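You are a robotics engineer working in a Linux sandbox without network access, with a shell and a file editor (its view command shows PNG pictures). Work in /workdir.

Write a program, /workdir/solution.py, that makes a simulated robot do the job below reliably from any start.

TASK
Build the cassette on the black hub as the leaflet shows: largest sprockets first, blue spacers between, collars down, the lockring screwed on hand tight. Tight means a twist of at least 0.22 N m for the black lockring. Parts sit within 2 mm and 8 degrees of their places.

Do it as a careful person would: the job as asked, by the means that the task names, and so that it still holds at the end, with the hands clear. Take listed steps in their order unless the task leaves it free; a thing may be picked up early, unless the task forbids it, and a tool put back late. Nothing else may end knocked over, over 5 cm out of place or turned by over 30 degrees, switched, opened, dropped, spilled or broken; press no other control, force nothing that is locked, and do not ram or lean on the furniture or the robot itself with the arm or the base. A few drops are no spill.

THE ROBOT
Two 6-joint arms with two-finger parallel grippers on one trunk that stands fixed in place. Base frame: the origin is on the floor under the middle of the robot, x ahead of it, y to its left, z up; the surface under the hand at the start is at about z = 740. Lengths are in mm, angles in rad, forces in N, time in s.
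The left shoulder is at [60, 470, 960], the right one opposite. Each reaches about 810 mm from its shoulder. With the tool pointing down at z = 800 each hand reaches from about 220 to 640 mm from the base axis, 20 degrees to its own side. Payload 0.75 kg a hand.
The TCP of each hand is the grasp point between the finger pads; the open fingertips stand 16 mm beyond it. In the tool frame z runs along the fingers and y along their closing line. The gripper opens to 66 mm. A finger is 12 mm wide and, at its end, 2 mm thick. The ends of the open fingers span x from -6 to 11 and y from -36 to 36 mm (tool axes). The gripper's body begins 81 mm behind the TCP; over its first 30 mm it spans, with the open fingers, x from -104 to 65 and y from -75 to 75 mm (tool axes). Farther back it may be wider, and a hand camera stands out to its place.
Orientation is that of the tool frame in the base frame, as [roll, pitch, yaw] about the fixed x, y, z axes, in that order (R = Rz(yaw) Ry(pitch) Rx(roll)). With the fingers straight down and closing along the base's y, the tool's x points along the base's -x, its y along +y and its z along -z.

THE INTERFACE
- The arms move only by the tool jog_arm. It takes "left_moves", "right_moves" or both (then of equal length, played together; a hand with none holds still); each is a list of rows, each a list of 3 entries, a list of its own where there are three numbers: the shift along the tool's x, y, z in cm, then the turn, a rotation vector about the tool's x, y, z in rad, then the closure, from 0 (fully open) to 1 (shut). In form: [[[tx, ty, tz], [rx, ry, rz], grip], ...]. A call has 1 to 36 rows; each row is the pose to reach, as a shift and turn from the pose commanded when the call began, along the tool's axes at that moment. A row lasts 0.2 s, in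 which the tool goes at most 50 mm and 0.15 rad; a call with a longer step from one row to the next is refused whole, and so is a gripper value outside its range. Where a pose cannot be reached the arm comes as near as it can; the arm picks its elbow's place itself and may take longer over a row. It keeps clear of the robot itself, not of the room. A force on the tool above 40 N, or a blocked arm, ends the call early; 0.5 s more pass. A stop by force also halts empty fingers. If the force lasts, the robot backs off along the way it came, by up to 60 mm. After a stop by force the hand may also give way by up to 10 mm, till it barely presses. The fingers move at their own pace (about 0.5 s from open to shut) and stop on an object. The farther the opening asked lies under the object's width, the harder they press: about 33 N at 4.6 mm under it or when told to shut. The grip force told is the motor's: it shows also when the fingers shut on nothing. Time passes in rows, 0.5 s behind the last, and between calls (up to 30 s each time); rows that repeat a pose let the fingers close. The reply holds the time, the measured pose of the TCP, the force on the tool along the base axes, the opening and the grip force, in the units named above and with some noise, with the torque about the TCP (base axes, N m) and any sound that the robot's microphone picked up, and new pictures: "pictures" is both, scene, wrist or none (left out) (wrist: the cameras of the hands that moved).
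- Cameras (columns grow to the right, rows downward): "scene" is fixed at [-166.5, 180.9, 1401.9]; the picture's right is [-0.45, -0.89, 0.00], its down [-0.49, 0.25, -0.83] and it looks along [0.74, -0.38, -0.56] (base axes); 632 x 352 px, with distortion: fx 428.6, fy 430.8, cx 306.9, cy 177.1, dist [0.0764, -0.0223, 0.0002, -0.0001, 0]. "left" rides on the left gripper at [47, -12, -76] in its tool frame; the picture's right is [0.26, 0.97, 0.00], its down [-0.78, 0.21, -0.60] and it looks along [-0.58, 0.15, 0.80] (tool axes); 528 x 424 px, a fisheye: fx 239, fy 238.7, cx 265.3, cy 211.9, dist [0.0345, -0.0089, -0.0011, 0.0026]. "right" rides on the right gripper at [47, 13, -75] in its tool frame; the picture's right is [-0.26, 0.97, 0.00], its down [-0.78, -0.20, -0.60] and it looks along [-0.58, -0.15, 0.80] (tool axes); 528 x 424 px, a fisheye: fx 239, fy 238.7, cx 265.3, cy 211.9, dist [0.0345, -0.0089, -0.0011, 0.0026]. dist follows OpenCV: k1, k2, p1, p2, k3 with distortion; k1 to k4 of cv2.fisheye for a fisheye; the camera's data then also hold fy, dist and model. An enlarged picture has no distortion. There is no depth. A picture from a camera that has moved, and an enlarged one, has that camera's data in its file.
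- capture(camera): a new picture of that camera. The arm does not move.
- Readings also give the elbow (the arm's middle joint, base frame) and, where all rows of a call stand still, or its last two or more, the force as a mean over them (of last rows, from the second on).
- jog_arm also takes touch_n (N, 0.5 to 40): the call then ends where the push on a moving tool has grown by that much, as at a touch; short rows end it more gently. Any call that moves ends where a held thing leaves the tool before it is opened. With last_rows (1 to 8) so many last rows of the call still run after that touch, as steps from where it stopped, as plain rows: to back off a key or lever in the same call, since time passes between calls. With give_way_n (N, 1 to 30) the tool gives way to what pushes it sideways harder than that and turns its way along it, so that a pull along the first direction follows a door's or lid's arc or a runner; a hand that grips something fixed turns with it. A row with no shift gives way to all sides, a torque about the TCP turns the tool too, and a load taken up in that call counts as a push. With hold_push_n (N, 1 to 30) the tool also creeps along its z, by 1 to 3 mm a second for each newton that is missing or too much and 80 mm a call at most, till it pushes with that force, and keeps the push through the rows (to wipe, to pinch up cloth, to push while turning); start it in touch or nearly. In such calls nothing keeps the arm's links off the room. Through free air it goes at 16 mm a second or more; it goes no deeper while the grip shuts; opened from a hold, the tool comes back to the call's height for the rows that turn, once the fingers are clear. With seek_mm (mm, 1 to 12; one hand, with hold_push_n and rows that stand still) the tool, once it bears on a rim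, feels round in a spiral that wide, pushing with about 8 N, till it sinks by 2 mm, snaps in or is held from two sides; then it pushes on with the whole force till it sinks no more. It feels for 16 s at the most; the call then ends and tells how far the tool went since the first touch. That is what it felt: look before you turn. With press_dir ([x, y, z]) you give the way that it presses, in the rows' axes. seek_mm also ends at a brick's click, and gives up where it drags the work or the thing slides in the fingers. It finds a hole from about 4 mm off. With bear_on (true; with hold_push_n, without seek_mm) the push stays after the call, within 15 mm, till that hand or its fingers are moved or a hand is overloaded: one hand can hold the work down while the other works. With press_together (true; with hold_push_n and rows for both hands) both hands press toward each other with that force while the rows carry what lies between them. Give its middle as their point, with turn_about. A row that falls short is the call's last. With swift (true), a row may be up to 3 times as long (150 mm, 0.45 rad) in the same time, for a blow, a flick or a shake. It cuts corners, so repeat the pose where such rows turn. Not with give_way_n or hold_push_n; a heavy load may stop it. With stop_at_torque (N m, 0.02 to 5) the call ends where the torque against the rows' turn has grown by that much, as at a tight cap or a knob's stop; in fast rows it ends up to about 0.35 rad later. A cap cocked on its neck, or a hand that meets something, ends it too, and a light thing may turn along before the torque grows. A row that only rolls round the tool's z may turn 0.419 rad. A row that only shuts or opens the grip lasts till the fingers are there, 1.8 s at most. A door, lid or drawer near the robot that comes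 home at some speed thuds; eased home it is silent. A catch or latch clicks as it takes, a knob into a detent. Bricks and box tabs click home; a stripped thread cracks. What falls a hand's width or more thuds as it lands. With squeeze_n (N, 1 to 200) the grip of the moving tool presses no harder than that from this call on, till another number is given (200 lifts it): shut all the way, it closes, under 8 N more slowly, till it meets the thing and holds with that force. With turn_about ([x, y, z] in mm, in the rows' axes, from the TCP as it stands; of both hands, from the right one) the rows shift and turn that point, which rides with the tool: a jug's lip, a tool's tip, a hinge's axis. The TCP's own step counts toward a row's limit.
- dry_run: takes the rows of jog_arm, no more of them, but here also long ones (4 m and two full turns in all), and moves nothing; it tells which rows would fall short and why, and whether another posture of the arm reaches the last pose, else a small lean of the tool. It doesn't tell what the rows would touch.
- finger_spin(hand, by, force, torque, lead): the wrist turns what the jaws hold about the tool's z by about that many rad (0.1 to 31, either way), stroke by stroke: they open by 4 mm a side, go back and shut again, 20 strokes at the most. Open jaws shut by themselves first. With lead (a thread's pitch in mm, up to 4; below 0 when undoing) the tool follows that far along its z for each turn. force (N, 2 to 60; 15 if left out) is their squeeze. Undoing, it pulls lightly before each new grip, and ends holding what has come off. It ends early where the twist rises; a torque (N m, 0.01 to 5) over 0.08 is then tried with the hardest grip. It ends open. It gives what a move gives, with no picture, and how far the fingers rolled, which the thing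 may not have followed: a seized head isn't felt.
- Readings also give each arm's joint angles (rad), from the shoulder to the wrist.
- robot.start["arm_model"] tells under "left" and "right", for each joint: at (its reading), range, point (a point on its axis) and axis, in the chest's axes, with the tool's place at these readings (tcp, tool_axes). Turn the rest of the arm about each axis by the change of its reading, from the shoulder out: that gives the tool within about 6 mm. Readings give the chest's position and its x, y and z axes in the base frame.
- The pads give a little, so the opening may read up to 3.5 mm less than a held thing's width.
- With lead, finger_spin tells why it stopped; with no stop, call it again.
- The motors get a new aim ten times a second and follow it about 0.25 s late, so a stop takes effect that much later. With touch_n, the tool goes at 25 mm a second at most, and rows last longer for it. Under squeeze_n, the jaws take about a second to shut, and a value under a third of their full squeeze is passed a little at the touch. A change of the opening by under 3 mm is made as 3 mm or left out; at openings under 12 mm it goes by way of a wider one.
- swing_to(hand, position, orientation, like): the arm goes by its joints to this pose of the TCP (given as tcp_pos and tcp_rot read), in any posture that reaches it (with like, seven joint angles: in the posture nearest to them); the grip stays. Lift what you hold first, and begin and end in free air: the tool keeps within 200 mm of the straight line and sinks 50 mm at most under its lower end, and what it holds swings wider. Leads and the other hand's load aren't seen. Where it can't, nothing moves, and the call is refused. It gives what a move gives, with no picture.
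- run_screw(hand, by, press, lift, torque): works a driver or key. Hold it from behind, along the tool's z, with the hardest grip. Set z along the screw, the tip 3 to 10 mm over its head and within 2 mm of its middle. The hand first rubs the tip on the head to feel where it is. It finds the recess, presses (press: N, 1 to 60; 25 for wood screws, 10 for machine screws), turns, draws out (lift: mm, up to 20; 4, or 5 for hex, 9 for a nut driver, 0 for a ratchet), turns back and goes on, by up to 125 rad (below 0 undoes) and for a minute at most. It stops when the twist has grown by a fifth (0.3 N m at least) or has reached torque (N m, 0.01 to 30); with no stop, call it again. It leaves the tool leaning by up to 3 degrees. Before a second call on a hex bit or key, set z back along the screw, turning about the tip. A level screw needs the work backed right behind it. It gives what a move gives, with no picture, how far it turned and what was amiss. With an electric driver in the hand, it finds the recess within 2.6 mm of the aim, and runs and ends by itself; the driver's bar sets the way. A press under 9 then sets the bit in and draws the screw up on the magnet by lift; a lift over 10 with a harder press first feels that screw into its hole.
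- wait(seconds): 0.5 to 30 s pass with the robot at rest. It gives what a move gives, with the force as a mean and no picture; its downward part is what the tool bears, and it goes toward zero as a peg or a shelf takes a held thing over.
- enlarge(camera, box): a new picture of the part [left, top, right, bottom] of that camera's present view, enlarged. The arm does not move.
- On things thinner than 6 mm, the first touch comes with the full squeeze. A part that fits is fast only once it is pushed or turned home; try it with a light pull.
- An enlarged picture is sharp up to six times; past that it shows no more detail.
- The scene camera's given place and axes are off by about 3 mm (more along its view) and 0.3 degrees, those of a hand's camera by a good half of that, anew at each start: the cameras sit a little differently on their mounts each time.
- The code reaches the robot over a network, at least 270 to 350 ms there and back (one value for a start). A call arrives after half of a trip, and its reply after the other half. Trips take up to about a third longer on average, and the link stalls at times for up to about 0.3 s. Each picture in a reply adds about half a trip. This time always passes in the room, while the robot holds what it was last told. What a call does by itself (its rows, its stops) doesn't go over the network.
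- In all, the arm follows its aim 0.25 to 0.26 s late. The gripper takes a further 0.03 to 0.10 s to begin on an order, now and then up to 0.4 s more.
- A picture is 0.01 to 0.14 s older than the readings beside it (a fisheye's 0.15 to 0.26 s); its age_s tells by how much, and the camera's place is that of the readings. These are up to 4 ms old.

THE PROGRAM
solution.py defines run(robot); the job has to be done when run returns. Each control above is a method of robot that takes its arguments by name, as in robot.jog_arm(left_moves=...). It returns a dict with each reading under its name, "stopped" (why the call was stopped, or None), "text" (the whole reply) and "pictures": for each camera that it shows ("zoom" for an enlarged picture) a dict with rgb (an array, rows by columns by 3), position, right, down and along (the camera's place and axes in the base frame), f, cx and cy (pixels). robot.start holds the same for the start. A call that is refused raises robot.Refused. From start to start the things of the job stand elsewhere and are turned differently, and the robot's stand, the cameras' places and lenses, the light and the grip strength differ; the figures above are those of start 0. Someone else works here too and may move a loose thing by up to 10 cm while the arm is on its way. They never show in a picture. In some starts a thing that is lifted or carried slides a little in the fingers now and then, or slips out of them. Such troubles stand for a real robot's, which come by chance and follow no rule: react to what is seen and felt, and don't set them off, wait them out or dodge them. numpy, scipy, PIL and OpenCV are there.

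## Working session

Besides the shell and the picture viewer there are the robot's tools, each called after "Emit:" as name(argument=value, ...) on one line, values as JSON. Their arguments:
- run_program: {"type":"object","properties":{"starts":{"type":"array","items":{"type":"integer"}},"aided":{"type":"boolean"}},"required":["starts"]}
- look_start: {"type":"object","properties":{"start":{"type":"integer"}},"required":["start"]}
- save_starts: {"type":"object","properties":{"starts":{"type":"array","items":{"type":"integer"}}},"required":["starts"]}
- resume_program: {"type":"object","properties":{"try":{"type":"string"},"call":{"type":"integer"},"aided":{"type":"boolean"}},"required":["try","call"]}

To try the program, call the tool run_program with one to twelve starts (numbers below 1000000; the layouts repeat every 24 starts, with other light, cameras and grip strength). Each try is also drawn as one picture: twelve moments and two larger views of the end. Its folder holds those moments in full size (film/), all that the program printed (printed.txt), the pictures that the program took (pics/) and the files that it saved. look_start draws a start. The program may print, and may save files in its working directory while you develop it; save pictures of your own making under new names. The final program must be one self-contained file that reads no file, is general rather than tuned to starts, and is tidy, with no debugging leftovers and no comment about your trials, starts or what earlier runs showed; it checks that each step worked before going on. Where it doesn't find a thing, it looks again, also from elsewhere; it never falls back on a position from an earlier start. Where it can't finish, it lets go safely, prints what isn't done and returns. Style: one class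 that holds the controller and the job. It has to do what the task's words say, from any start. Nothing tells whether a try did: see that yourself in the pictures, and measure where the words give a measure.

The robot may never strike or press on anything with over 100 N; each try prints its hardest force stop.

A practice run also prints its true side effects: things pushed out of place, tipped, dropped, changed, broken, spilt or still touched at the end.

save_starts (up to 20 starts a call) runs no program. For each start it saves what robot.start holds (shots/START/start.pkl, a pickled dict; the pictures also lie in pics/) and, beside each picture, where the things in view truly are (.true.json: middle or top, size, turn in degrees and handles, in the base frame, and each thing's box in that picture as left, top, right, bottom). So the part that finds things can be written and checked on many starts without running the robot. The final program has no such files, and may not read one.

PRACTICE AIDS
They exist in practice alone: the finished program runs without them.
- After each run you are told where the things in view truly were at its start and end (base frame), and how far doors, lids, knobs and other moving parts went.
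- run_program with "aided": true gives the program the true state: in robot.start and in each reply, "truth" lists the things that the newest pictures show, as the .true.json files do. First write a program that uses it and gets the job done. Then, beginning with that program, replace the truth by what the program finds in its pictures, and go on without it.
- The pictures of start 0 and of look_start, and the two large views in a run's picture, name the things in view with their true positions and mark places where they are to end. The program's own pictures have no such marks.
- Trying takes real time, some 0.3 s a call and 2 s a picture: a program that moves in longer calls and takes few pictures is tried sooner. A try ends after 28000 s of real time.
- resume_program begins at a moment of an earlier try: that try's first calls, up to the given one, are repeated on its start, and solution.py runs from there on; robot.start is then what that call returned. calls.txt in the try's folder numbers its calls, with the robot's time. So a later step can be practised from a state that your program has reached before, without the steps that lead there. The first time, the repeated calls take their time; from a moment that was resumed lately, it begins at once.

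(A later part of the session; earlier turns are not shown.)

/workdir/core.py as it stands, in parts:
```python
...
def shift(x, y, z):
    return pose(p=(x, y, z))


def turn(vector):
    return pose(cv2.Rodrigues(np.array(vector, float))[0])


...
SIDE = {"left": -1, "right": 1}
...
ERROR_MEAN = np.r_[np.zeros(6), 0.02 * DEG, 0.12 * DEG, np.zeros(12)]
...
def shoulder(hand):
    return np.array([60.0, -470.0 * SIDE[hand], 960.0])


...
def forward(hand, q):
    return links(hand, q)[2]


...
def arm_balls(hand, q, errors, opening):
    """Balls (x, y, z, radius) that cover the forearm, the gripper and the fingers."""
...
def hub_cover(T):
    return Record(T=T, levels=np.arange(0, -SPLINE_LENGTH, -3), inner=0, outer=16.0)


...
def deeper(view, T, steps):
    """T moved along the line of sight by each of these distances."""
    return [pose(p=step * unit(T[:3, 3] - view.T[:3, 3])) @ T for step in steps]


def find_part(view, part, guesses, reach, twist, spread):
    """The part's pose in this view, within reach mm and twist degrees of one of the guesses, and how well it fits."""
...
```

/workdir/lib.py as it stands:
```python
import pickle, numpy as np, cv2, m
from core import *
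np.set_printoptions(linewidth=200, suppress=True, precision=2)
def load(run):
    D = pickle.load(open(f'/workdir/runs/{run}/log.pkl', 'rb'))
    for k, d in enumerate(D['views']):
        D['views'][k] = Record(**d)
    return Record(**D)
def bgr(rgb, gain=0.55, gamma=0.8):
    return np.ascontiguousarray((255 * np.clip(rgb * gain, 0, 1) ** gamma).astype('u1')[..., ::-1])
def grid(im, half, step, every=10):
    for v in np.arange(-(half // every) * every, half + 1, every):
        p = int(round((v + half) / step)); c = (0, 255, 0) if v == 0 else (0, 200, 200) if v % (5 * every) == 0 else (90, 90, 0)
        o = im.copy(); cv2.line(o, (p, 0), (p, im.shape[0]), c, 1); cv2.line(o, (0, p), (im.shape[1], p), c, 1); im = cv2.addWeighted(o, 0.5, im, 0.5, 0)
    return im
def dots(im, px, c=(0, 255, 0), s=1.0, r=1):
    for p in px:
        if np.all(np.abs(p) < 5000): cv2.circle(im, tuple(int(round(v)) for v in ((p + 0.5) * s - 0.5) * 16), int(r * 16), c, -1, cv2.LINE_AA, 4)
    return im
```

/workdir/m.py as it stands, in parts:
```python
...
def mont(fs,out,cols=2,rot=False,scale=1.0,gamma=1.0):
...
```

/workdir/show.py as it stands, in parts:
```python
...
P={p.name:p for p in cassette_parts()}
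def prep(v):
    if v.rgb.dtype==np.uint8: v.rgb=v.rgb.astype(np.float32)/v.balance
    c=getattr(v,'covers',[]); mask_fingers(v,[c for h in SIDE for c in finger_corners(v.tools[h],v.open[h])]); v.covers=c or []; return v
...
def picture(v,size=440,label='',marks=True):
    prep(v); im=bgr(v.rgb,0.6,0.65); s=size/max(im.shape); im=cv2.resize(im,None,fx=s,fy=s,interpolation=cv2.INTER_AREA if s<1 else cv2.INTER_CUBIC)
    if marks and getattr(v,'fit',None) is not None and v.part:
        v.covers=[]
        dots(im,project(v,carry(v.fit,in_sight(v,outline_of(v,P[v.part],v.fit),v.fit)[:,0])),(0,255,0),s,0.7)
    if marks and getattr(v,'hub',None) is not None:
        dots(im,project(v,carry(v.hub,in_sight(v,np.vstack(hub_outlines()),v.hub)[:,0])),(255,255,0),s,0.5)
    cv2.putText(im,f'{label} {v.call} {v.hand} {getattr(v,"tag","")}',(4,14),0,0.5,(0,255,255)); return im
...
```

```bash
cd /workdir && cat src/e_shape.py src/f_fit.py; grep -n "15-tooth" -A8 runs/032_start0/dev.txt | head -30; grep -B8 "brought 15" runs/032_start*/dev.txt | grep "close\|held"
```

```text
# ---------------------------------------------------------------- outlines of the hub and the parts
# An outline is an array of edge points, each with its place, its tangent and the normals of its two faces.

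def edge_points(a, b, face, other, spacing):
    """Outline points spread along the straight edges from a to b."""
    rows = []
    for a, b, face, other in zip(*np.broadcast_arrays(a, b, face, other)):
        count = max(1, int(np.linalg.norm(b - a) / spacing))
        rows += [[a + (b - a) * (k + 0.5) / count, unit(b - a), face, other] for k in range(count)]
    return np.array(rows)


def loop(corners, levels, spacing, hollow):
    """The edges of a wall on a closed polygon; levels lists (z, +1 or -1) for its top and bottom edges."""
    ends = np.roll(corners, -1, 0)
    out = np.cross(unit(ends - corners), -UP if hollow else UP)
    return np.vstack([edge_points(corners + z * UP, ends + z * UP, out, side * UP, spacing) for z, side in levels])


def wall(radii, angles, levels, spacing, hollow=False):
    return loop(np.asarray(radii, float)[..., None] * level(np.asarray(angles, float)), levels, spacing, hollow)


def circle(radius, levels, hollow=False, count=60):
    return wall(radius / np.cos(np.pi / count), np.arange(count) * 2 * np.pi / count, levels, 99, hollow)


def ninefold(outline):
    return np.vstack([outline @ turn_z(k * 40 * DEG)[:3, :3].T for k in range(9)])


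def teeth_outline(teeth, levels):
    shares = np.array([0.0, 0.07, 0.14, 0.23, 0.32, 0.41, 0.5])
    heights = np.array([2.0, 2.0, 0.06, -1.37, -2.97, -3.65, -3.78])
    shares, heights = np.r_[-shares[:0:-1], shares[1:-1]], np.r_[heights[:0:-1], heights[1:-1]]
    angles = (np.arange(teeth)[:, None] + 0.5 + shares).ravel() * 2 * np.pi / teeth
    return wall(np.tile(heights, teeth) + pitch_radius(teeth), angles, levels, 9)


def bore_outline(levels):
    angles = np.arange(9)[:, None] * 40 + np.array([-10.32, 0, 10.32, 10.32, 20, 29.68])
    return wall(np.tile([17.38] * 3 + [16.2] * 3, 9), angles.ravel() * DEG, levels, 1.3, True)


def window_outline(outer, levels):
    angles = np.linspace(7.11, 32.89, 5) * DEG
    return ninefold(wall([outer] * 5 + [24.08] * 5, np.r_[angles, angles[::-1]], levels, 3.5, True))


def hole_outline(centre, radius, levels):
    return ninefold(loop(radius * level(np.arange(12) * np.pi / 6) + (centre, 0, 0), levels, 9, True))


@lru_cache(None)
def part_outlines(kind, teeth, side):
    """The round or nine-fold features of a part, and its teeth, as they show from above (side 1) or below (-1)."""
    def faces(height):
        return [(height / 2, 1), (-height / 2, -1)]

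    if kind == "spacer":
        return [np.vstack([circle(18.03, faces(2.7), True), circle(20.4, faces(2.7))])]
    if kind == "lockring":
        end = [circle(10.98, [(7, 1)], True)] if side > 0 else [circle(10.45, [(-7.5, -1)], True),
                                                                circle(12.95, [(-7.5, -1)])]
        return [np.vstack(end + [circle(19.05, [(7, 1), (-0.36, -1)])])]
    if teeth == 30:
        windows = window_outline(39.62 if side > 0 else 51.73, [(5.22 * side, side), ((5.22 - PLATE) * side, -side)])
        rims = [teeth_outline(30, [(PLATE - 5.22, 1), (-5.22, -1)])]
        if side > 0:
            rims += [teeth_outline(27, [(PLATE / 2, 1)]), teeth_outline(24, [(5.22, 1)])]
        return [np.vstack([bore_outline(faces(10.44)), windows]), np.vstack(rims)]
    if teeth <= 15:
        inner = [bore_outline(faces(4.21))] + ([circle(20.38, [(-2.1, -1)])] if side < 0 else [])
        return [np.vstack(inner), teeth_outline(teeth, [(2.1, 1), (2.1 - PLATE, -1)])]
    both = faces(PLATE)
    holes = {21: window_outline(33.54, both), 19: hole_outline(27.26, 5.68, both), 17: hole_outline(25.25, 3.64, both)}
    return [np.vstack([bore_outline(both), holes[teeth]]), teeth_outline(teeth, both)]


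@lru_cache(None)
def hub_outlines():
    """The round features of the freehub and its ribs; the origin is the middle of its top, a rib lies on x."""
    rounds = [circle(13.85, [(0, 1)], True), circle(15.3, [(0, 1)]),
              circle(6.99, [(3.02, 1)], count=36), circle(8.47, [(1.44, 1)], count=36)]
    out, side = np.eye(3)[:2]
    ribs = [edge_points([[17.25, -2.64, -1.25]], [[17.25, 2.64, -1.25]], out, UP, 1.3)]
    for s in (-1, 1):
        corner = [[17.25, s * 2.64, -1.25]]
        ribs += [edge_points([[15.97, s * 1.48, 0]], corner, UP, s * side, 1.0),
                 edge_points(corner, [[17.25, s * 2.64, -12]], out, s * side, 2.5)]
    return np.vstack(rounds), ninefold(np.vstack(ribs))


def finger_corners(T, opening):
    """The corners of each finger; the first four are those of its tip."""
    return [carry(T, [[x, side * (opening / 2 + y), z] for x, y, z in (
        (-3, 0, 16), (7, 0, 16), (-3, 2, 16), (7, 2, 16), (-28, 4, -45), (28, 4, -45), (-28, 28, -42), (28, 28, -42))])
        for side in (-1, 1)]


def mask_fingers(view, fingers):
    free = np.ones(view.rgb.shape[:2], np.float32)
    for corners in fingers:
        if carry(inverse(view.T), corners)[:, 2].min() > 5:
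            cv2.fillConvexPoly(free, cv2.convexHull(np.round(project(view, corners)).astype(np.int32)), 0)
    view.free = cv2.erode(free, np.ones((11, 11)), borderValue=0)
    view.covers, view.maps = [], {}


def mask_part(view, part):
    rim = carry(part.pose, (part.radius + 3) * level(np.arange(24) * 15 * DEG))
    if carry(inverse(view.T), rim)[:, 2].min() > 5:
        cv2.fillConvexPoly(view.free, cv2.convexHull(np.round(project(view, rim)).astype(np.int32)), 0)


def part_cover(part, T):
    """A cover is a pile of flat rings that hides what lies behind it."""
    levels = (0, 7) if part.kind == "lockring" else (-part.height / 2, part.height / 2)
    return Record(T=T, levels=levels, inner=part.bore - 0.5, outer=part.radius)


def hub_cover(T):
    return Record(T=T, levels=np.arange(0, -SPLINE_LENGTH, -3), inner=0, outer=16.0)


# ---------------------------------------------------------------- finding a known outline in a picture

def edge_maps(view, step):
    """For eight directions, how clearly an edge of that direction shows in the picture, shrunk by step."""
    small, free = (cv2.resize(image, None, fx=1 / step, fy=1 / step, interpolation=cv2.INTER_AREA)
                   for image in (view.rgb, view.free))
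    gx, gy = (cv2.Sobel(np.sqrt(small + 0.05), -1, *order) for order in ((1, 0), (0, 1)))
    strength = [np.linalg.norm(np.cos(a) * gx + np.sin(a) * gy, axis=-1) for a in np.arange(8) * np.pi / 8]
    clear = [np.maximum(strength[k] - strength[(k + 4) % 8], 0) for k in range(8)]
    floor = 0.05 + 2 * np.median(strength[0])
    maps = [(c / (c + floor)).astype(np.float32) for c in clear]
    return free * np.array([cv2.GaussianBlur(m, (0, 0), 0.8) - cv2.GaussianBlur(m, (0, 0), 5) for m in maps])


def in_sight(view, outline, T):
    """Those points of the outline at T that face the camera, lie in the picture and are not covered."""
    sight = unit(carry(inverse(T), view.T[:3, 3]) - outline[:, 0])
    outline = outline[np.einsum("nij,nj->ni", outline[:, 2:], sight).max(1) > 0.1]
    points = carry(T, outline[:, 0])
    free = sample(view.free, project(view, points)) > 0.99
    for cover in view.covers:
        eye, local = carry(inverse(cover.T), view.T[:3, 3]), carry(inverse(cover.T), points)
        share = (np.array(cover.levels)[:, None] - eye[2]) / (local[:, 2] - eye[2])
        radius = np.linalg.norm((eye + share[..., None] * (local - eye))[..., :2], axis=-1)
        free &= ((share > 1) | (radius < cover.inner) | (radius > cover.outer)).all(0)
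    return outline[free]


def matches(view, outline, poses, reach, step=2):
    """These poses, each shifted across the line of sight by up to reach mm to where it fits best; the best first."""
    if step not in view.maps:
        view.maps[step] = edge_maps(view, step)
    distance = np.linalg.norm(poses[0][:3, 3] - view.T[:3, 3])
    span = int(reach * view.focal[0] / distance / step) + 1
    padded = np.pad(view.maps[step], ((0, 0), (span, span + 1), (span, span + 1)))
    windows = np.lib.stride_tricks.sliding_window_view(padded, (2 * span + 1,) * 2, (1, 2))
    found = []
    for T in poses:
        seen = in_sight(view, outline, T)
        pixels, normals = edge_normals(view, carry(T, seen[:, 0]), seen[:, 1] @ T[:3, :3].T)
        column, row = ((pixels + 0.5) / step).astype(int).T
        direction = np.round(np.arctan2(normals[:, 1], normals[:, 0]) * 8 / np.pi).astype(int) % 8
        score = windows[direction, row, column].sum(0) / (len(seen) + 0.1 * len(outline))
        found.append((score.max(), T, np.array(np.unravel_index(score.argmax(), score.shape))[::-1] - span))
    across = view.T[:3, :2].T
    for _, T, offset in sorted(found, key=lambda entry: -entry[0]):
        slope = project(view, T[:3, 3] + across) - project(view, T[:3, 3])
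        yield pose(p=np.linalg.solve(slope.T, step * offset) @ across) @ T


def match(view, outline, poses, reach):
    return next(matches(view, outline, poses, reach))


def outline_edges(view, outline, T, reach):
    """The edges in the picture that lie within reach pixels of the outline at T."""
    seen = in_sight(view, outline, T)
    pixels, normals = edge_normals(view, carry(T, seen[:, 0]), seen[:, 1] @ T[:3, :3].T)
    offsets = np.arange(-reach - 1.5, reach + 1.51, 0.5)
    line, along = pixels[:, None] + normals[:, None] * offsets[:, None], normals[:, None, ::-1] * (1, -1)
    left, right = sample(view.rgb, line - along), sample(view.rgb, line + along)
    rgb = (left + right) / 2
    strength = np.linalg.norm(rgb[:, 4:] - rgb[:, :-4], axis=-1)
    straight = np.linalg.norm(left - right, axis=-1)[:, 2:-2] < 0.6 * strength
    offset, peak = peaks(strength, offsets[2:-2], straight, reach)
    return Record(points=seen[:, 0], pixels=pixels + normals * offset[:, None], normals=normals, seen=peak > 0.035)


def refine(views, outline, T, spread, reaches=(4, 2.5, 1.5), prior=None):
    """Fits the outline's pose to the edges; returns it with the share of the outline that was confirmed."""
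    prior = T if prior is None else prior
    x = np.r_[(inverse(prior) @ T)[:3, 3], rotvec(inverse(prior) @ T)]
    for reach in reaches:
        found = [outline_edges(view, outline, nudged(prior, x), reach) for view in views]

        def residual(x):
            return np.concatenate([edge_misses(view, carry(nudged(prior, x), edges.points), edges)
                                   for view, edges in zip(views, found)])

        x = solve(residual, x, np.array(spread, float), 0.3 + reach / 4, rounds=2)
    count = sum(len(edges.points) for edges in found)
    return nudged(prior, x), (np.abs(residual(x)) < 0.8).sum() / (count + 0.1 * len(outline) * len(views))


def deeper(view, T, steps):
    """T moved along the line of sight by each of these distances."""
    return [pose(p=step * unit(T[:3, 3] - view.T[:3, 3])) @ T for step in steps]


def find_part(view, part, guesses, reach, twist, spread):
    """The part's pose in this view, within reach mm and twist degrees of one of the guesses, and how well it fits."""
    side = 1 if (view.T[:3, 3] - guesses[0][:3, 3]) @ guesses[0][:3, 2] > 0 else -1
    outlines = part_outlines(part.kind, part.teeth, side)
    whole = np.vstack(outlines)
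    twists = np.arange(-twist, twist + 0.1) * DEG if part.teeth else [0]
    if part.teeth and twist >= 20:
        rough = [match(view, outline, [T @ turn_z(a) for T in guesses for a in angles], reach)
                 for outline, angles in ((outlines[0], twists[::2]), (outlines[1], twists[::2] * 9 / part.teeth))]
        guesses = [rough[0] @ turn_z(k * 40 * DEG) for k in range(9)]
        guesses += [rough[1] @ turn_z(k * 2 * np.pi / part.teeth) for k in range(part.teeth)]
        T = match(view, whole, guesses, 1)
        T = match(view, whole, [U @ turn_z(a * DEG) for U in deeper(view, T, range(-4, 5, 2)) for a in (-1, 0, 1)], 1)
    else:
        T = match(view, whole, [T @ turn_z(a) for T in guesses for a in twists], reach)
    return refine([view], whole, T, np.r_[spread, 0.05 * bool(part.teeth)])
143:## brought 15-tooth sprocket call 286 t 646.8 real 629
144-    settled 0 0.74 6.54
145-  held [ 0.29 -0.26  0.16] [ 0.12  0.01 -0.04] 0.56 hub [ 0.71 -0.5  -0.09] 0.84
146-       off [ 0.06 -0.38  6.91] [-0.24 -0.33  0.08]
147-    settled 1 0.32 1.64
148-  pressed [ 0.11 -0.5  -6.71] [-0.3, 2.2, 4.3] 0.6
149-  held [-0.06 -0.05 -0.06] [ 0.6   0.64 -0.12] 0.46 hub [ 0.75 -0.36 -0.22] 0.77
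150-       off [ 0.1  -0.4  -6.65] [ 0.22  0.46 -0.12]
151-  seat [ 0.1  -0.39 -0.09] [-0.29 -0.15  0.25] 0.44 hub [ 0.14 -0.03 -0.05] 0.72
152:## done 15-tooth sprocket call 298 t 676.9 real 674
153-  grasp right rim True 0.0 1.0 0.7 0.68 0.77
154-  close [-0.77  0.13 -0.03] [-0.17 -0.03  0.04] 0.76
155-  take right rim True 0.0 1.0 0.7 0.68
156-    settled 1 0.48 0.19
157-  gripped 54.1 33.3 [0.57 0.08 0.54] [9.6, 5.0, -0.1]
158-    wide 0.75
159-  held [-0.25 -0.88 -0.09] [-0.5  -0.03 -0.13] 0.75 hub [ 0.32  0.94 -0.13] 0.62
160-       off [ 0.89 -0.33 13.66] [-0.54 -0.23 -0.05]
runs/032_start0/dev.txt-  close [-0.31  3.94 -1.03] [ -2.61   0.1  121.81] 0.45
runs/032_start0/dev.txt-  held [ 0.98 -0.29 -2.39] [  1.73  -2.73 119.04] 0.66 hub [ 0.88 -0.66 -0.06] 0.81
runs/032_start10/dev.txt-  close [ 0.08 -0.16 -0.58] [-0.12  0.06  2.  ] 0.53
runs/032_start10/dev.txt-  held [-0.34  1.06 -3.03] [  -0.51   -0.23 -120.1 ] 0.53 hub [ 0.38 -0.33 -0.09] 0.82
runs/032_start13/dev.txt-  close [-0.5   2.5  -0.21] [-0.15 -0.17 -2.04] 0.54
runs/032_start13/dev.txt-  held [ 0.4   2.18 -1.01] [  -0.07   -1.13 -120.13] 0.67 hub [ 0.3  -1.26 -0.25] 0.81
runs/032_start4/dev.txt-  close [0.03 1.25 0.32] [-0.95 -0.11  2.54] 0.51
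runs/032_start4/dev.txt-  held [ 0.93  0.21 -1.99] [-0.25 -0.22 -4.  ] 0.54 hub [ 0.35 -0.75 -0.56] 0.83
runs/032_start9/dev.txt-  close [-1.1   0.99 -0.56] [   0.35   -0.22 -118.41] 0.56
runs/032_start9/dev.txt-  held [ 1.71  0.49 -1.05] [-0.84 -1.39 -0.05] 0.57 hub [0.46 0.16 0.06] 0.78
```

```bash
cd /workdir && python3 - <<'E'
from show import *
ims=[]
for r in ('033_start12','033_start7'):
    D=load(r)
    V=[v for v in D.views if getattr(v,'part','')=='15-tooth sprocket' and getattr(v,'fit',None) is not None]
    print([(v.call,v.tag) for v in V])
    W=[v for v in V if v.tag in('spot','confirm')][-2:]+[v for v in V if v.tag=='held'][:1]+[v for v in V if v.tag=='seat'][-1:]
    ims+=[picture(v,440,r[4:],False) for v in W]
m.mont(ims,'v/m.png',4)
E
```

```text
[(1236, 'close'), (1258, 'spot'), (1261, 'confirm'), (1265, 'close'), (1267, 'close'), (1278, 'held'), (1286, 'held'), (1288, 'held'), (1293, 'held'), (1297, 'held'), (1302, 'held'), (1304, 'held'), (1312, 'seat')]
[(895, 'close'), (897, 'close'), (906, 'close'), (942, 'spot'), (944, 'confirm'), (948, 'close'), (960, 'held'), (964, 'held'), (972, 'held'), (976, 'held'), (984, 'held'), (991, 'seat'), (993, 'seat'), (1006, 'seat')]
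```

View /workdir/v/m.png

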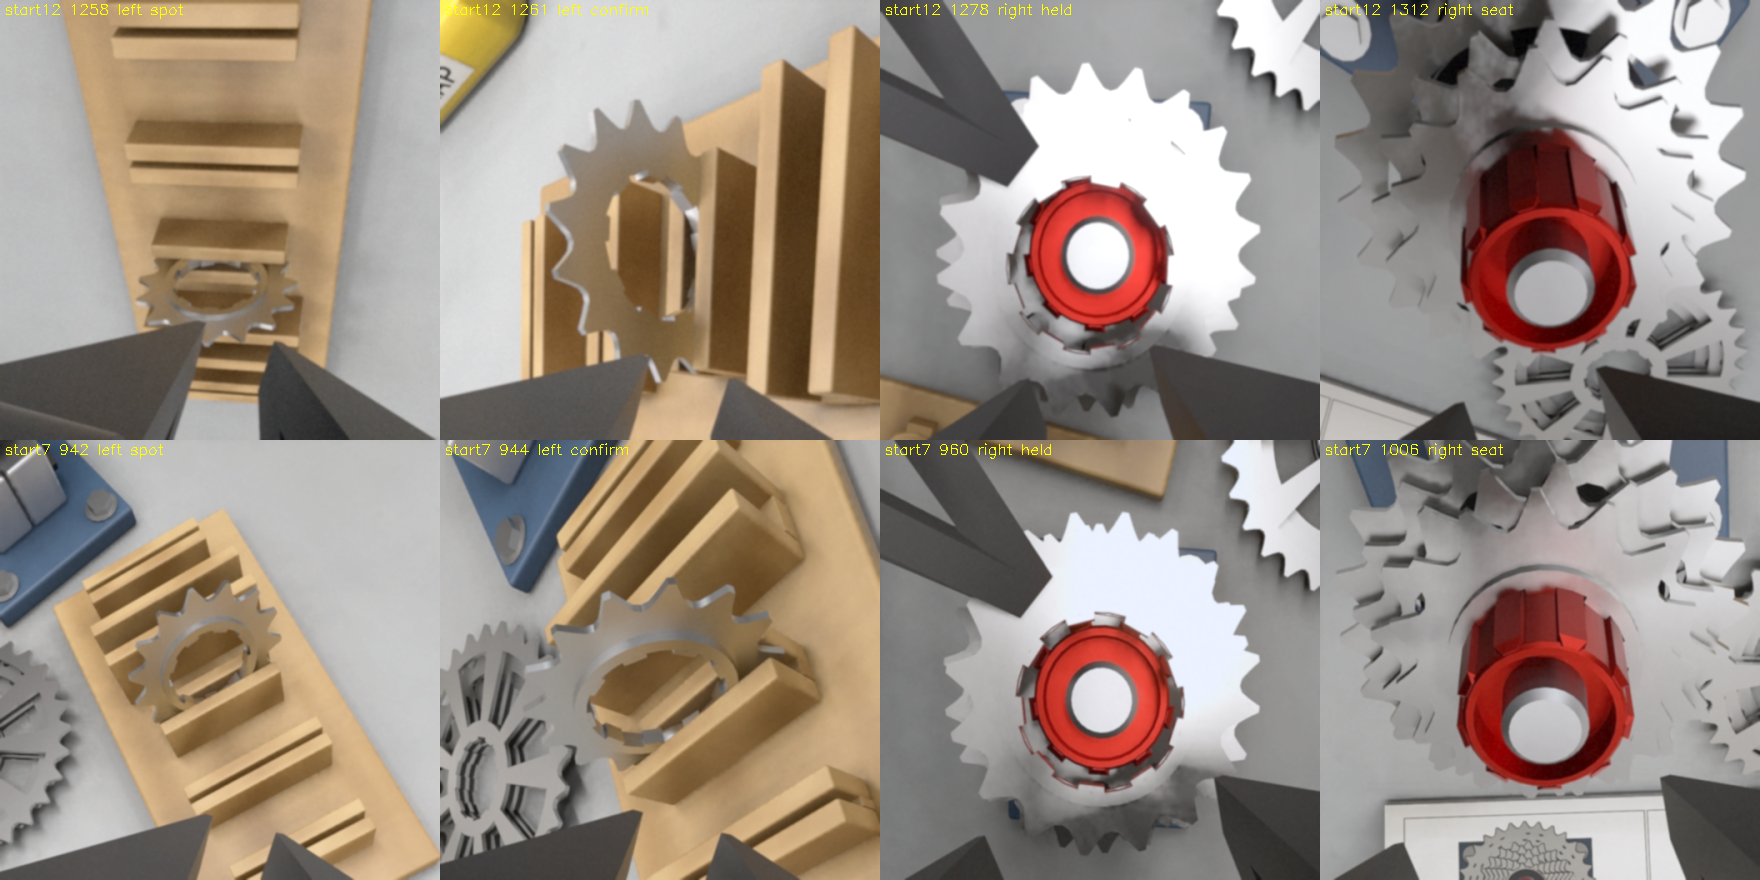

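```bash
cd /workdir && cat > t_side.py <<'E'
from show import *
import sys
FLIP=turn((np.pi,0,0))
def turned(part,T): return T@shift(0,0,part.rim)@FLIP@shift(0,0,-part.rim)
for r in sys.argv[1:]:
    D=load(r)
    for v in D.views:
        if getattr(v,'fit',None) is None or v.tag not in('close','confirm','held','spot','seat'): continue
        p=P[v.part]
        if p.teeth not in (11,13,15): continue
        if v.rgb.shape[0]<300: continue
        prep(v)
        if v.tag=='seat': v.covers=[hub_cover(v.hub)]
        if v.tag=='held': v.covers=[hub_cover(v.hub)]
        s=[find_part(v,p,deeper(v,T,(-2,0,2)),2,20,[3,3,3,.05,.05])[1] for T in (v.fit,turned(p,v.fit))]
        side=(v.T[:3,3]-v.fit[:3,3])@v.fit[:3,2]/np.linalg.norm(v.T[:3,3]-v.fit[:3,3])
        if max(s)>0.25: print(r,v.call,v.tag,p.teeth,'cos %.2f'%side,np.round(s,2),'diff %.2f'%(s[0]-s[1]), '<<<' if s[0]-s[1]<0.03 else '',flush=True)
E
ls runs | tail -14; python3 t_side.py 033_start7 033_start12 > a.txt & python3 t_side.py 032_start0 032_start10 032_start13 032_start4 032_start9 > b.txt; wait; cat a.txt b.txt
```

```text
030_start11
030_start12
030_start7
030_start8
031_start3
031_start9
032_start0
032_start10
032_start12
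032_start13
032_start4
032_start9
033_start12
033_start7
033_start7 895 close 15 cos 0.52 [0.5  0.27] diff 0.23 
033_start7 897 close 15 cos 0.45 [0.54 0.26] diff 0.29 
033_start7 906 close 15 cos 0.55 [0.52 0.27] diff 0.26 
033_start7 942 spot 15 cos 0.70 [0.42 0.55] diff -0.13 <<<
033_start7 944 confirm 15 cos 0.62 [0.37 0.56] diff -0.18 <<<
033_start7 948 close 15 cos -0.57 [0.28 0.53] diff -0.25 <<<
033_start7 960 held 15 cos 1.00 [0.31 0.49] diff -0.17 <<<
033_start7 964 held 15 cos 1.00 [0.37 0.45] diff -0.09 <<<
033_start7 972 held 15 cos 1.00 [0.38 0.53] diff -0.14 <<<
033_start7 976 held 15 cos 1.00 [0.38 0.47] diff -0.09 <<<
033_start7 984 held 15 cos 1.00 [0.35 0.39] diff -0.04 <<<
033_start7 991 seat 15 cos 0.85 [0.59 0.63] diff -0.04 <<<
033_start7 993 seat 15 cos 0.88 [0.51 0.58] diff -0.08 <<<
033_start7 1006 seat 15 cos 0.87 [0.38 0.47] diff -0.09 <<<
033_start7 1010 close 13 cos 0.82 [0.77 0.42] diff 0.35 
033_start7 1029 spot 13 cos 0.96 [0.72 0.43] diff 0.29 
033_start7 1031 confirm 13 cos 0.84 [0.72 0.42] diff 0.30 
033_start7 1035 close 13 cos 0.98 [0.72 0.42] diff 0.31 
033_start7 1059 held 13 cos 0.96 [0.68 0.39] diff 0.29 
033_start7 1064 held 13 cos 0.96 [0.66 0.37] diff 0.29 
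033_start7 1070 held 13 cos 0.96 [0.5  0.26] diff 0.24 
033_start7 1074 seat 13 cos 0.98 [0.41 0.32] diff 0.09 
033_start7 1078 close 11 cos 0.82 [0.71 0.38] diff 0.33 
033_start7 1108 spot 11 cos 0.98 [0.27 0.25] diff 0.02 <<<
033_start7 1110 confirm 11 cos 0.83 [0.39 0.22] diff 0.17 
033_start7 1111 seat 11 cos 0.84 [0.55 0.37] diff 0.18 
033_start12 1236 close 15 cos -0.57 [0.53 0.37] diff 0.16 
033_start12 1258 spot 15 cos 0.62 [0.35 0.47] diff -0.12 <<<
033_start12 1261 confirm 15 cos -0.71 [0.35 0.56] diff -0.20 <<<
033_start12 1265 close 15 cos -0.58 [0.25 0.46] diff -0.22 <<<
033_start12 1267 close 15 cos -0.51 [0.34 0.52] diff -0.17 <<<
033_start12 1278 held 15 cos 1.00 [0.32 0.48] diff -0.16 <<<
033_start12 1286 held 15 cos 1.00 [0.34 0.49] diff -0.14 <<<
033_start12 1288 held 15 cos 1.00 [0.34 0.49] diff -0.14 <<<
033_start12 1293 held 15 cos 1.00 [0.32 0.46] diff -0.15 <<<
033_start12 1297 held 15 cos 1.00 [0.38 0.51] diff -0.12 <<<
033_start12 1302 held 15 cos 1.00 [0.42 0.52] diff -0.10 <<<
033_start12 1304 held 15 cos 1.00 [0.43 0.48] diff -0.06 <<<
033_start12 1312 seat 15 cos 0.88 [0.41 0.47] diff -0.06 <<<
033_start12 1331 spot 13 cos 0.68 [0.63 0.37] diff 0.26 
033_start12 1333 confirm 13 cos 0.93 [0.75 0.39] diff 0.36 
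033_start12 1337 close 13 cos 0.78 [0.77 0.43] diff 0.35 
033_start12 1897 close 11 cos 0.82 [0.73 0.37] diff 0.35 
033_start12 1911 close 11 cos -0.59 [0.44 0.29] diff 0.15 
033_start12 1938 spot 11 cos -0.89 [0.51 0.25] diff 0.26 
033_start12 1940 confirm 11 cos -0.84 [0.51 0.25] diff 0.26 
033_start12 1945 close 11 cos -0.82 [0.52 0.24] diff 0.28 
033_start12 1970 close 11 cos -0.52 [0.48 0.33] diff 0.16 
033_start12 1985 close 11 cos -0.55 [0.5  0.22] diff 0.27 
033_start12 1998 close 11 cos 0.59 [0.61 0.36] diff 0.25 
033_start12 2026 close 11 cos -0.59 [0.52 0.34] diff 0.18 
033_start12 2047 close 11 cos 0.65 [0.55 0.31] diff 0.24 
033_start12 2063 close 11 cos -0.59 [0.49 0.28] diff 0.21 
033_start12 2077 close 11 cos 0.59 [0.62 0.35] diff 0.28 
033_start12 2105 close 11 cos 0.83 [0.67 0.34] diff 0.33 
033_start12 2120 close 11 cos 0.50 [0.52 0.29] diff 0.23 
033_start12 2138 close 11 cos 0.82 [0.7  0.36] diff 0.35 
033_start12 2154 held 11 cos 0.76 [0.71 0.36] diff 0.36 
033_start12 2161 close 11 cos 0.59 [0.61 0.29] diff 0.31 
033_start12 2183 close 11 cos 0.58 [0.66 0.33] diff 0.33 
033_start12 2198 close 11 cos 0.58 [0.62 0.32] diff 0.30 
033_start12 2231 close 11 cos 0.84 [0.68 0.31] diff 0.37 
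033_start12 2248 close 11 cos -0.60 [0.45 0.25] diff 0.20 
033_start12 2250 close 11 cos -0.55 [0.24 0.26] diff -0.01 <<<
033_start12 2265 close 11 cos 0.82 [0.73 0.38] diff 0.35 
032_start0 276 close 15 cos -0.54 [0.52 0.35] diff 0.17 
032_start0 286 held 15 cos 1.00 [0.65 0.38] diff 0.27 
032_start0 289 held 15 cos 1.00 [0.56 0.27] diff 0.29 
032_start0 292 held 15 cos 1.00 [0.52 0.33] diff 0.19 
032_start0 298 seat 15 cos 0.86 [0.44 0.33] diff 0.11 
032_start0 302 close 13 cos 0.82 [0.76 0.45] diff 0.31 
032_start0 312 held 13 cos 0.76 [0.76 0.39] diff 0.37 
032_start0 316 held 13 cos 0.76 [0.75 0.39] diff 0.36 
032_start0 320 held 13 cos 0.76 [0.54 0.36] diff 0.19 
032_start0 323 seat 13 cos 0.83 [0.49 0.32] diff 0.17 
032_start0 327 close 11 cos 0.82 [0.66 0.36] diff 0.30 
032_start0 343 held 11 cos 0.76 [0.73 0.36] diff 0.36 
032_start0 347 held 11 cos 0.76 [0.72 0.32] diff 0.40 
032_start0 350 held 11 cos 0.76 [0.63 0.29] diff 0.34 
032_start0 353 seat 11 cos 0.82 [0.6  0.27] diff 0.33 
032_start10 300 close 15 cos -0.55 [0.52 0.35] diff 0.17 
032_start10 313 held 15 cos 1.00 [0.54 0.25] diff 0.29 
032_start10 320 held 15 cos 1.00 [0.58 0.32] diff 0.26 
032_start10 332 held 15 cos 1.00 [0.44 0.33] diff 0.11 
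032_start10 338 seat 15 cos 0.85 [0.43 0.34] diff 0.09 
032_start10 342 close 13 cos 0.82 [0.79 0.45] diff 0.34 
032_start10 356 held 13 cos 0.76 [0.74 0.4 ] diff 0.34 
032_start10 361 held 13 cos 0.76 [0.75 0.38] diff 0.37 
032_start10 369 held 13 cos 0.76 [0.58 0.37] diff 0.21 
032_start10 372 seat 13 cos 0.83 [0.57 0.42] diff 0.15 
032_start10 376 close 11 cos 0.82 [0.67 0.41] diff 0.26 
032_start10 388 held 11 cos 0.76 [0.7  0.33] diff 0.37 
032_start10 391 held 11 cos 0.76 [0.71 0.32] diff 0.39 
032_start10 401 held 11 cos 0.76 [0.68 0.27] diff 0.41 
032_start10 404 seat 11 cos 0.83 [0.68 0.29] diff 0.39 
032_start13 302 close 15 cos -0.52 [0.55 0.42] diff 0.13 
032_start13 313 held 15 cos 1.00 [0.66 0.36] diff 0.30 
032_start13 322 held 15 cos 1.00 [0.56 0.29] diff 0.27 
032_start13 324 held 15 cos 1.00 [0.44 0.34] diff 0.10 
032_start13 330 seat 15 cos 0.85 [0.46 0.35] diff 0.12 
032_start13 334 close 13 cos 0.81 [0.79 0.45] diff 0.34 
032_start13 345 held 13 cos 0.76 [0.76 0.4 ] diff 0.36 
032_start13 349 held 13 cos 0.76 [0.75 0.38] diff 0.37 
032_start13 355 held 13 cos 0.76 [0.52 0.33] diff 0.19 
032_start13 358 seat 13 cos 0.83 [0.46 0.31] diff 0.16 
032_start13 362 close 11 cos 0.83 [0.71 0.38] diff 0.33 
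032_start13 371 held 11 cos 0.76 [0.73 0.29] diff 0.44 
032_start13 376 held 11 cos 0.76 [0.73 0.38] diff 0.35 
032_start13 385 held 11 cos 0.75 [0.67 0.27] diff 0.40 
032_start13 388 seat 11 cos 0.81 [0.63 0.29] diff 0.34 
032_start4 270 close 15 cos 0.56 [0.51 0.23] diff 0.28 
032_start4 280 held 15 cos 1.00 [0.54 0.27] diff 0.27 
032_start4 283 held 15 cos 1.00 [0.57 0.26] diff 0.31 
032_start4 289 held 15 cos 1.00 [0.48 0.36] diff 0.13 
032_start4 295 seat 15 cos 0.86 [0.44 0.33] diff 0.11 
032_start4 299 close 13 cos 0.82 [0.77 0.4 ] diff 0.37 
032_start4 313 held 13 cos 0.76 [0.75 0.41] diff 0.34 
032_start4 317 held 13 cos 0.76 [0.76 0.39] diff 0.37 
032_start4 320 held 13 cos 0.76 [0.61 0.36] diff 0.25 
032_start4 323 seat 13 cos 0.83 [0.56 0.37] diff 0.19 
032_start4 327 close 11 cos 0.83 [0.68 0.42] diff 0.26 
032_start4 343 held 11 cos 0.77 [0.71 0.31] diff 0.40 
032_start4 350 held 11 cos 0.77 [0.7  0.36] diff 0.34 
032_start4 355 held 11 cos 0.77 [0.65 0.28] diff 0.37 
032_start4 358 seat 11 cos 0.83 [0.65 0.29] diff 0.36 
032_start9 301 close 15 cos -0.57 [0.56 0.38] diff 0.18 
032_start9 317 held 15 cos 1.00 [0.59 0.4 ] diff 0.19 
032_start9 321 held 15 cos 1.00 [0.51 0.32] diff 0.18 
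032_start9 331 held 15 cos 1.00 [0.42 0.3 ] diff 0.11 
032_start9 337 seat 15 cos 0.85 [0.37 0.29] diff 0.09 
032_start9 341 close 13 cos 0.84 [0.71 0.42] diff 0.29 
032_start9 352 held 13 cos 0.77 [0.71 0.38] diff 0.32 
032_start9 356 held 13 cos 0.77 [0.72 0.38] diff 0.33 
032_start9 366 held 13 cos 0.79 [0.55 0.37] diff 0.18 
032_start9 369 seat 13 cos 0.85 [0.45 0.33] diff 0.12 
032_start9 373 close 11 cos 0.84 [0.63 0.37] diff 0.27 
032_start9 386 held 11 cos 0.77 [0.67 0.33] diff 0.34 
032_start9 391 held 11 cos 0.77 [0.65 0.3 ] diff 0.35 
032_start9 396 held 11 cos 0.77 [0.58 0.28] diff 0.29 
032_start9 399 seat 11 cos 0.82 [0.59 0.28] diff 0.31 
```

```bash
cd /workdir && python3 - <<'E'
from lib import *
import glob
for q in ([0.529, 0.145, 2.37, 0.536, 1.075, 0.237],[0.972, 0.321, 2.309, -0.401, 0.688, 2.443],[0.93, -0.075, 2.48, -0.037, 1.304, 0.852]):
    b=arm_balls('right',np.array(q),ERROR_MEAN*0,40)
    d=np.linalg.norm(b[:,:2]-shoulder('right')[:2],axis=1)-b[:,3]
    k=np.argsort(b[:,0]-b[:,3])[:3]; print(b[k].round(), k, 'nearest to base', d.min().round(), b[d.argmin()].round())
    print(forward('right',np.array(q)))
# poses reached without trouble
rows=[]
for run in ('033_start12','033_start7','031_start3','031_start9'):
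    D=load(run)
    for n,k,r in D.log:
        if 'left_joint angles' in r and not any('reach' in a for a in r):
            for h in SIDE:
                if h+'_moves' in k:
                    b=arm_balls(h,np.delete(r[h+'_joint angles'],2),ERROR_MEAN*0,40)[:17]
                    j=np.argmin(b[:,0]-b[:,3]); rows.append((b[j,0]-b[j,3],*b[j],j,np.min(np.linalg.norm(b[:,:2]-shoulder(h)[:2],axis=1)-b[:,3])))
rows=np.unique(np.round(np.array(rows)/5)*5,axis=0); print(rows[:40])
E
```

```text
[[ 148. -418. 1248.   38.]
 [ 174. -403. 1207.   38.]
 [ 200. -388. 1166.   38.]] [17 18 19] nearest to base 64.0 [ 148. -418. 1248.   38.]
[[  -0.85    0.13   -0.51  197.33]
 [   0.01    0.98    0.22 -285.81]
 [   0.53    0.18   -0.83  839.73]
 [   0.      0.      0.      1.  ]]
[[ 145. -345. 1226.   38.]
 [ 159. -325. 1181.   38.]
 [ 173. -304. 1137.   38.]] [17 18 19] nearest to base 113.0 [ 145. -345. 1226.   38.]
[[  -0.4     0.91    0.13  254.04]
 [   0.87    0.42   -0.25 -273.46]
 [  -0.28    0.01   -0.96  772.64]
 [   0.      0.      0.      1.  ]]
[[  82. -440. 1264.   38.]
 [ 103. -413. 1226.   38.]
 [ 123. -386. 1188.   38.]] [17 18 19] nearest to base -1.0 [  82. -440. 1264.   38.]
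[[  -0.94   -0.16   -0.29  144.12]
 [  -0.02    0.89   -0.45 -369.12]
 [   0.34   -0.42   -0.84  873.07]
 [   0.      0.      0.      1.  ]]
[[  35.   75.   40. 1080.   40.   10.  390.]
 [  35.   75.  115.  955.   40.   10.  315.]
 [  45.   85.  -80. 1035.   40.   10.  505.]
 [  45.   85.  -30. 1195.   40.   10.  460.]
 [  50.   85.   45.  995.   40.   10.  390.]
 [  50.   90.   60.  980.   40.   10.  375.]
 [  55.   90.   40. 1080.   40.   10.  370.]
 [  60.   95.    5. 1010.   40.   10.  385.]
 [  60.   95.    5. 1025.   40.   10.  385.]
 [  65.  100.  -55. 1050.   40.   10.  375.]
 [  65.  105.   90. 1005.   40.   10.  345.]
 [  65.  105.   95. 1010.   40.   10.  340.]
 [  70.  110. -170.  920.   40.   10.  265.]
 [  70.  110.    0. 1050.   40.   10.  435.]
 [  70.  110.   85.  980.   40.   10.  350.]
 [  75.  115. -120.  885.   40.   10.  320.]
 [  80.  115.  105.  970.   40.   10.  335.]
 [  85.  120.    0. 1005.   40.   10.  395.]
 [  85.  125. -105. 1045.   40.   10.  315.]
 [  85.  125.    0. 1005.   40.   10.  395.]
 [  85.  125.    0. 1040.   40.   10.  435.]
 [  85.  125.   65. 1025.   40.   10.  370.]
 [  85.  125.   70. 1005.   40.   10.  355.]
 [  90.  115. -335.  975.   25.    5.  105.]
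 [  90.  125.  -75. 1165.   40.   10.  495.]
 [  90.  130.  -90. 1120.   40.   10.  500.]
 [  90.  130.    0. 1040.   40.   10.  435.]
 [  90.  130.   30. 1070.   40.   10.  405.]
 [  95.  130.   25. 1065.   40.   10.  415.]
 [  95.  130.   75.  975.   40.   10.  360.]
 [  95.  135. -115. 1050.   40.   10.  310.]
 [  95.  135.  -80. 1095.   40.   10.  360.]
 [  95.  135.  -10. 1210.   40.   10.  445.]
 [  95.  135.   75.  975.   40.   10.  365.]
 [ 100.  140. -110.  890.   40.   10.  330.]
 [ 100.  140.  -70. 1170.   40.   10.  490.]
 [ 100.  140.   -5. 1055.   40.   10.  420.]
 [ 100.  140.   -0. 1055.   40.   10.  420.]
 [ 100.  140.   35. 1085.   40.   10.  405.]
 [ 100.  140.   90.  965.   40.   10.  350.]]
```

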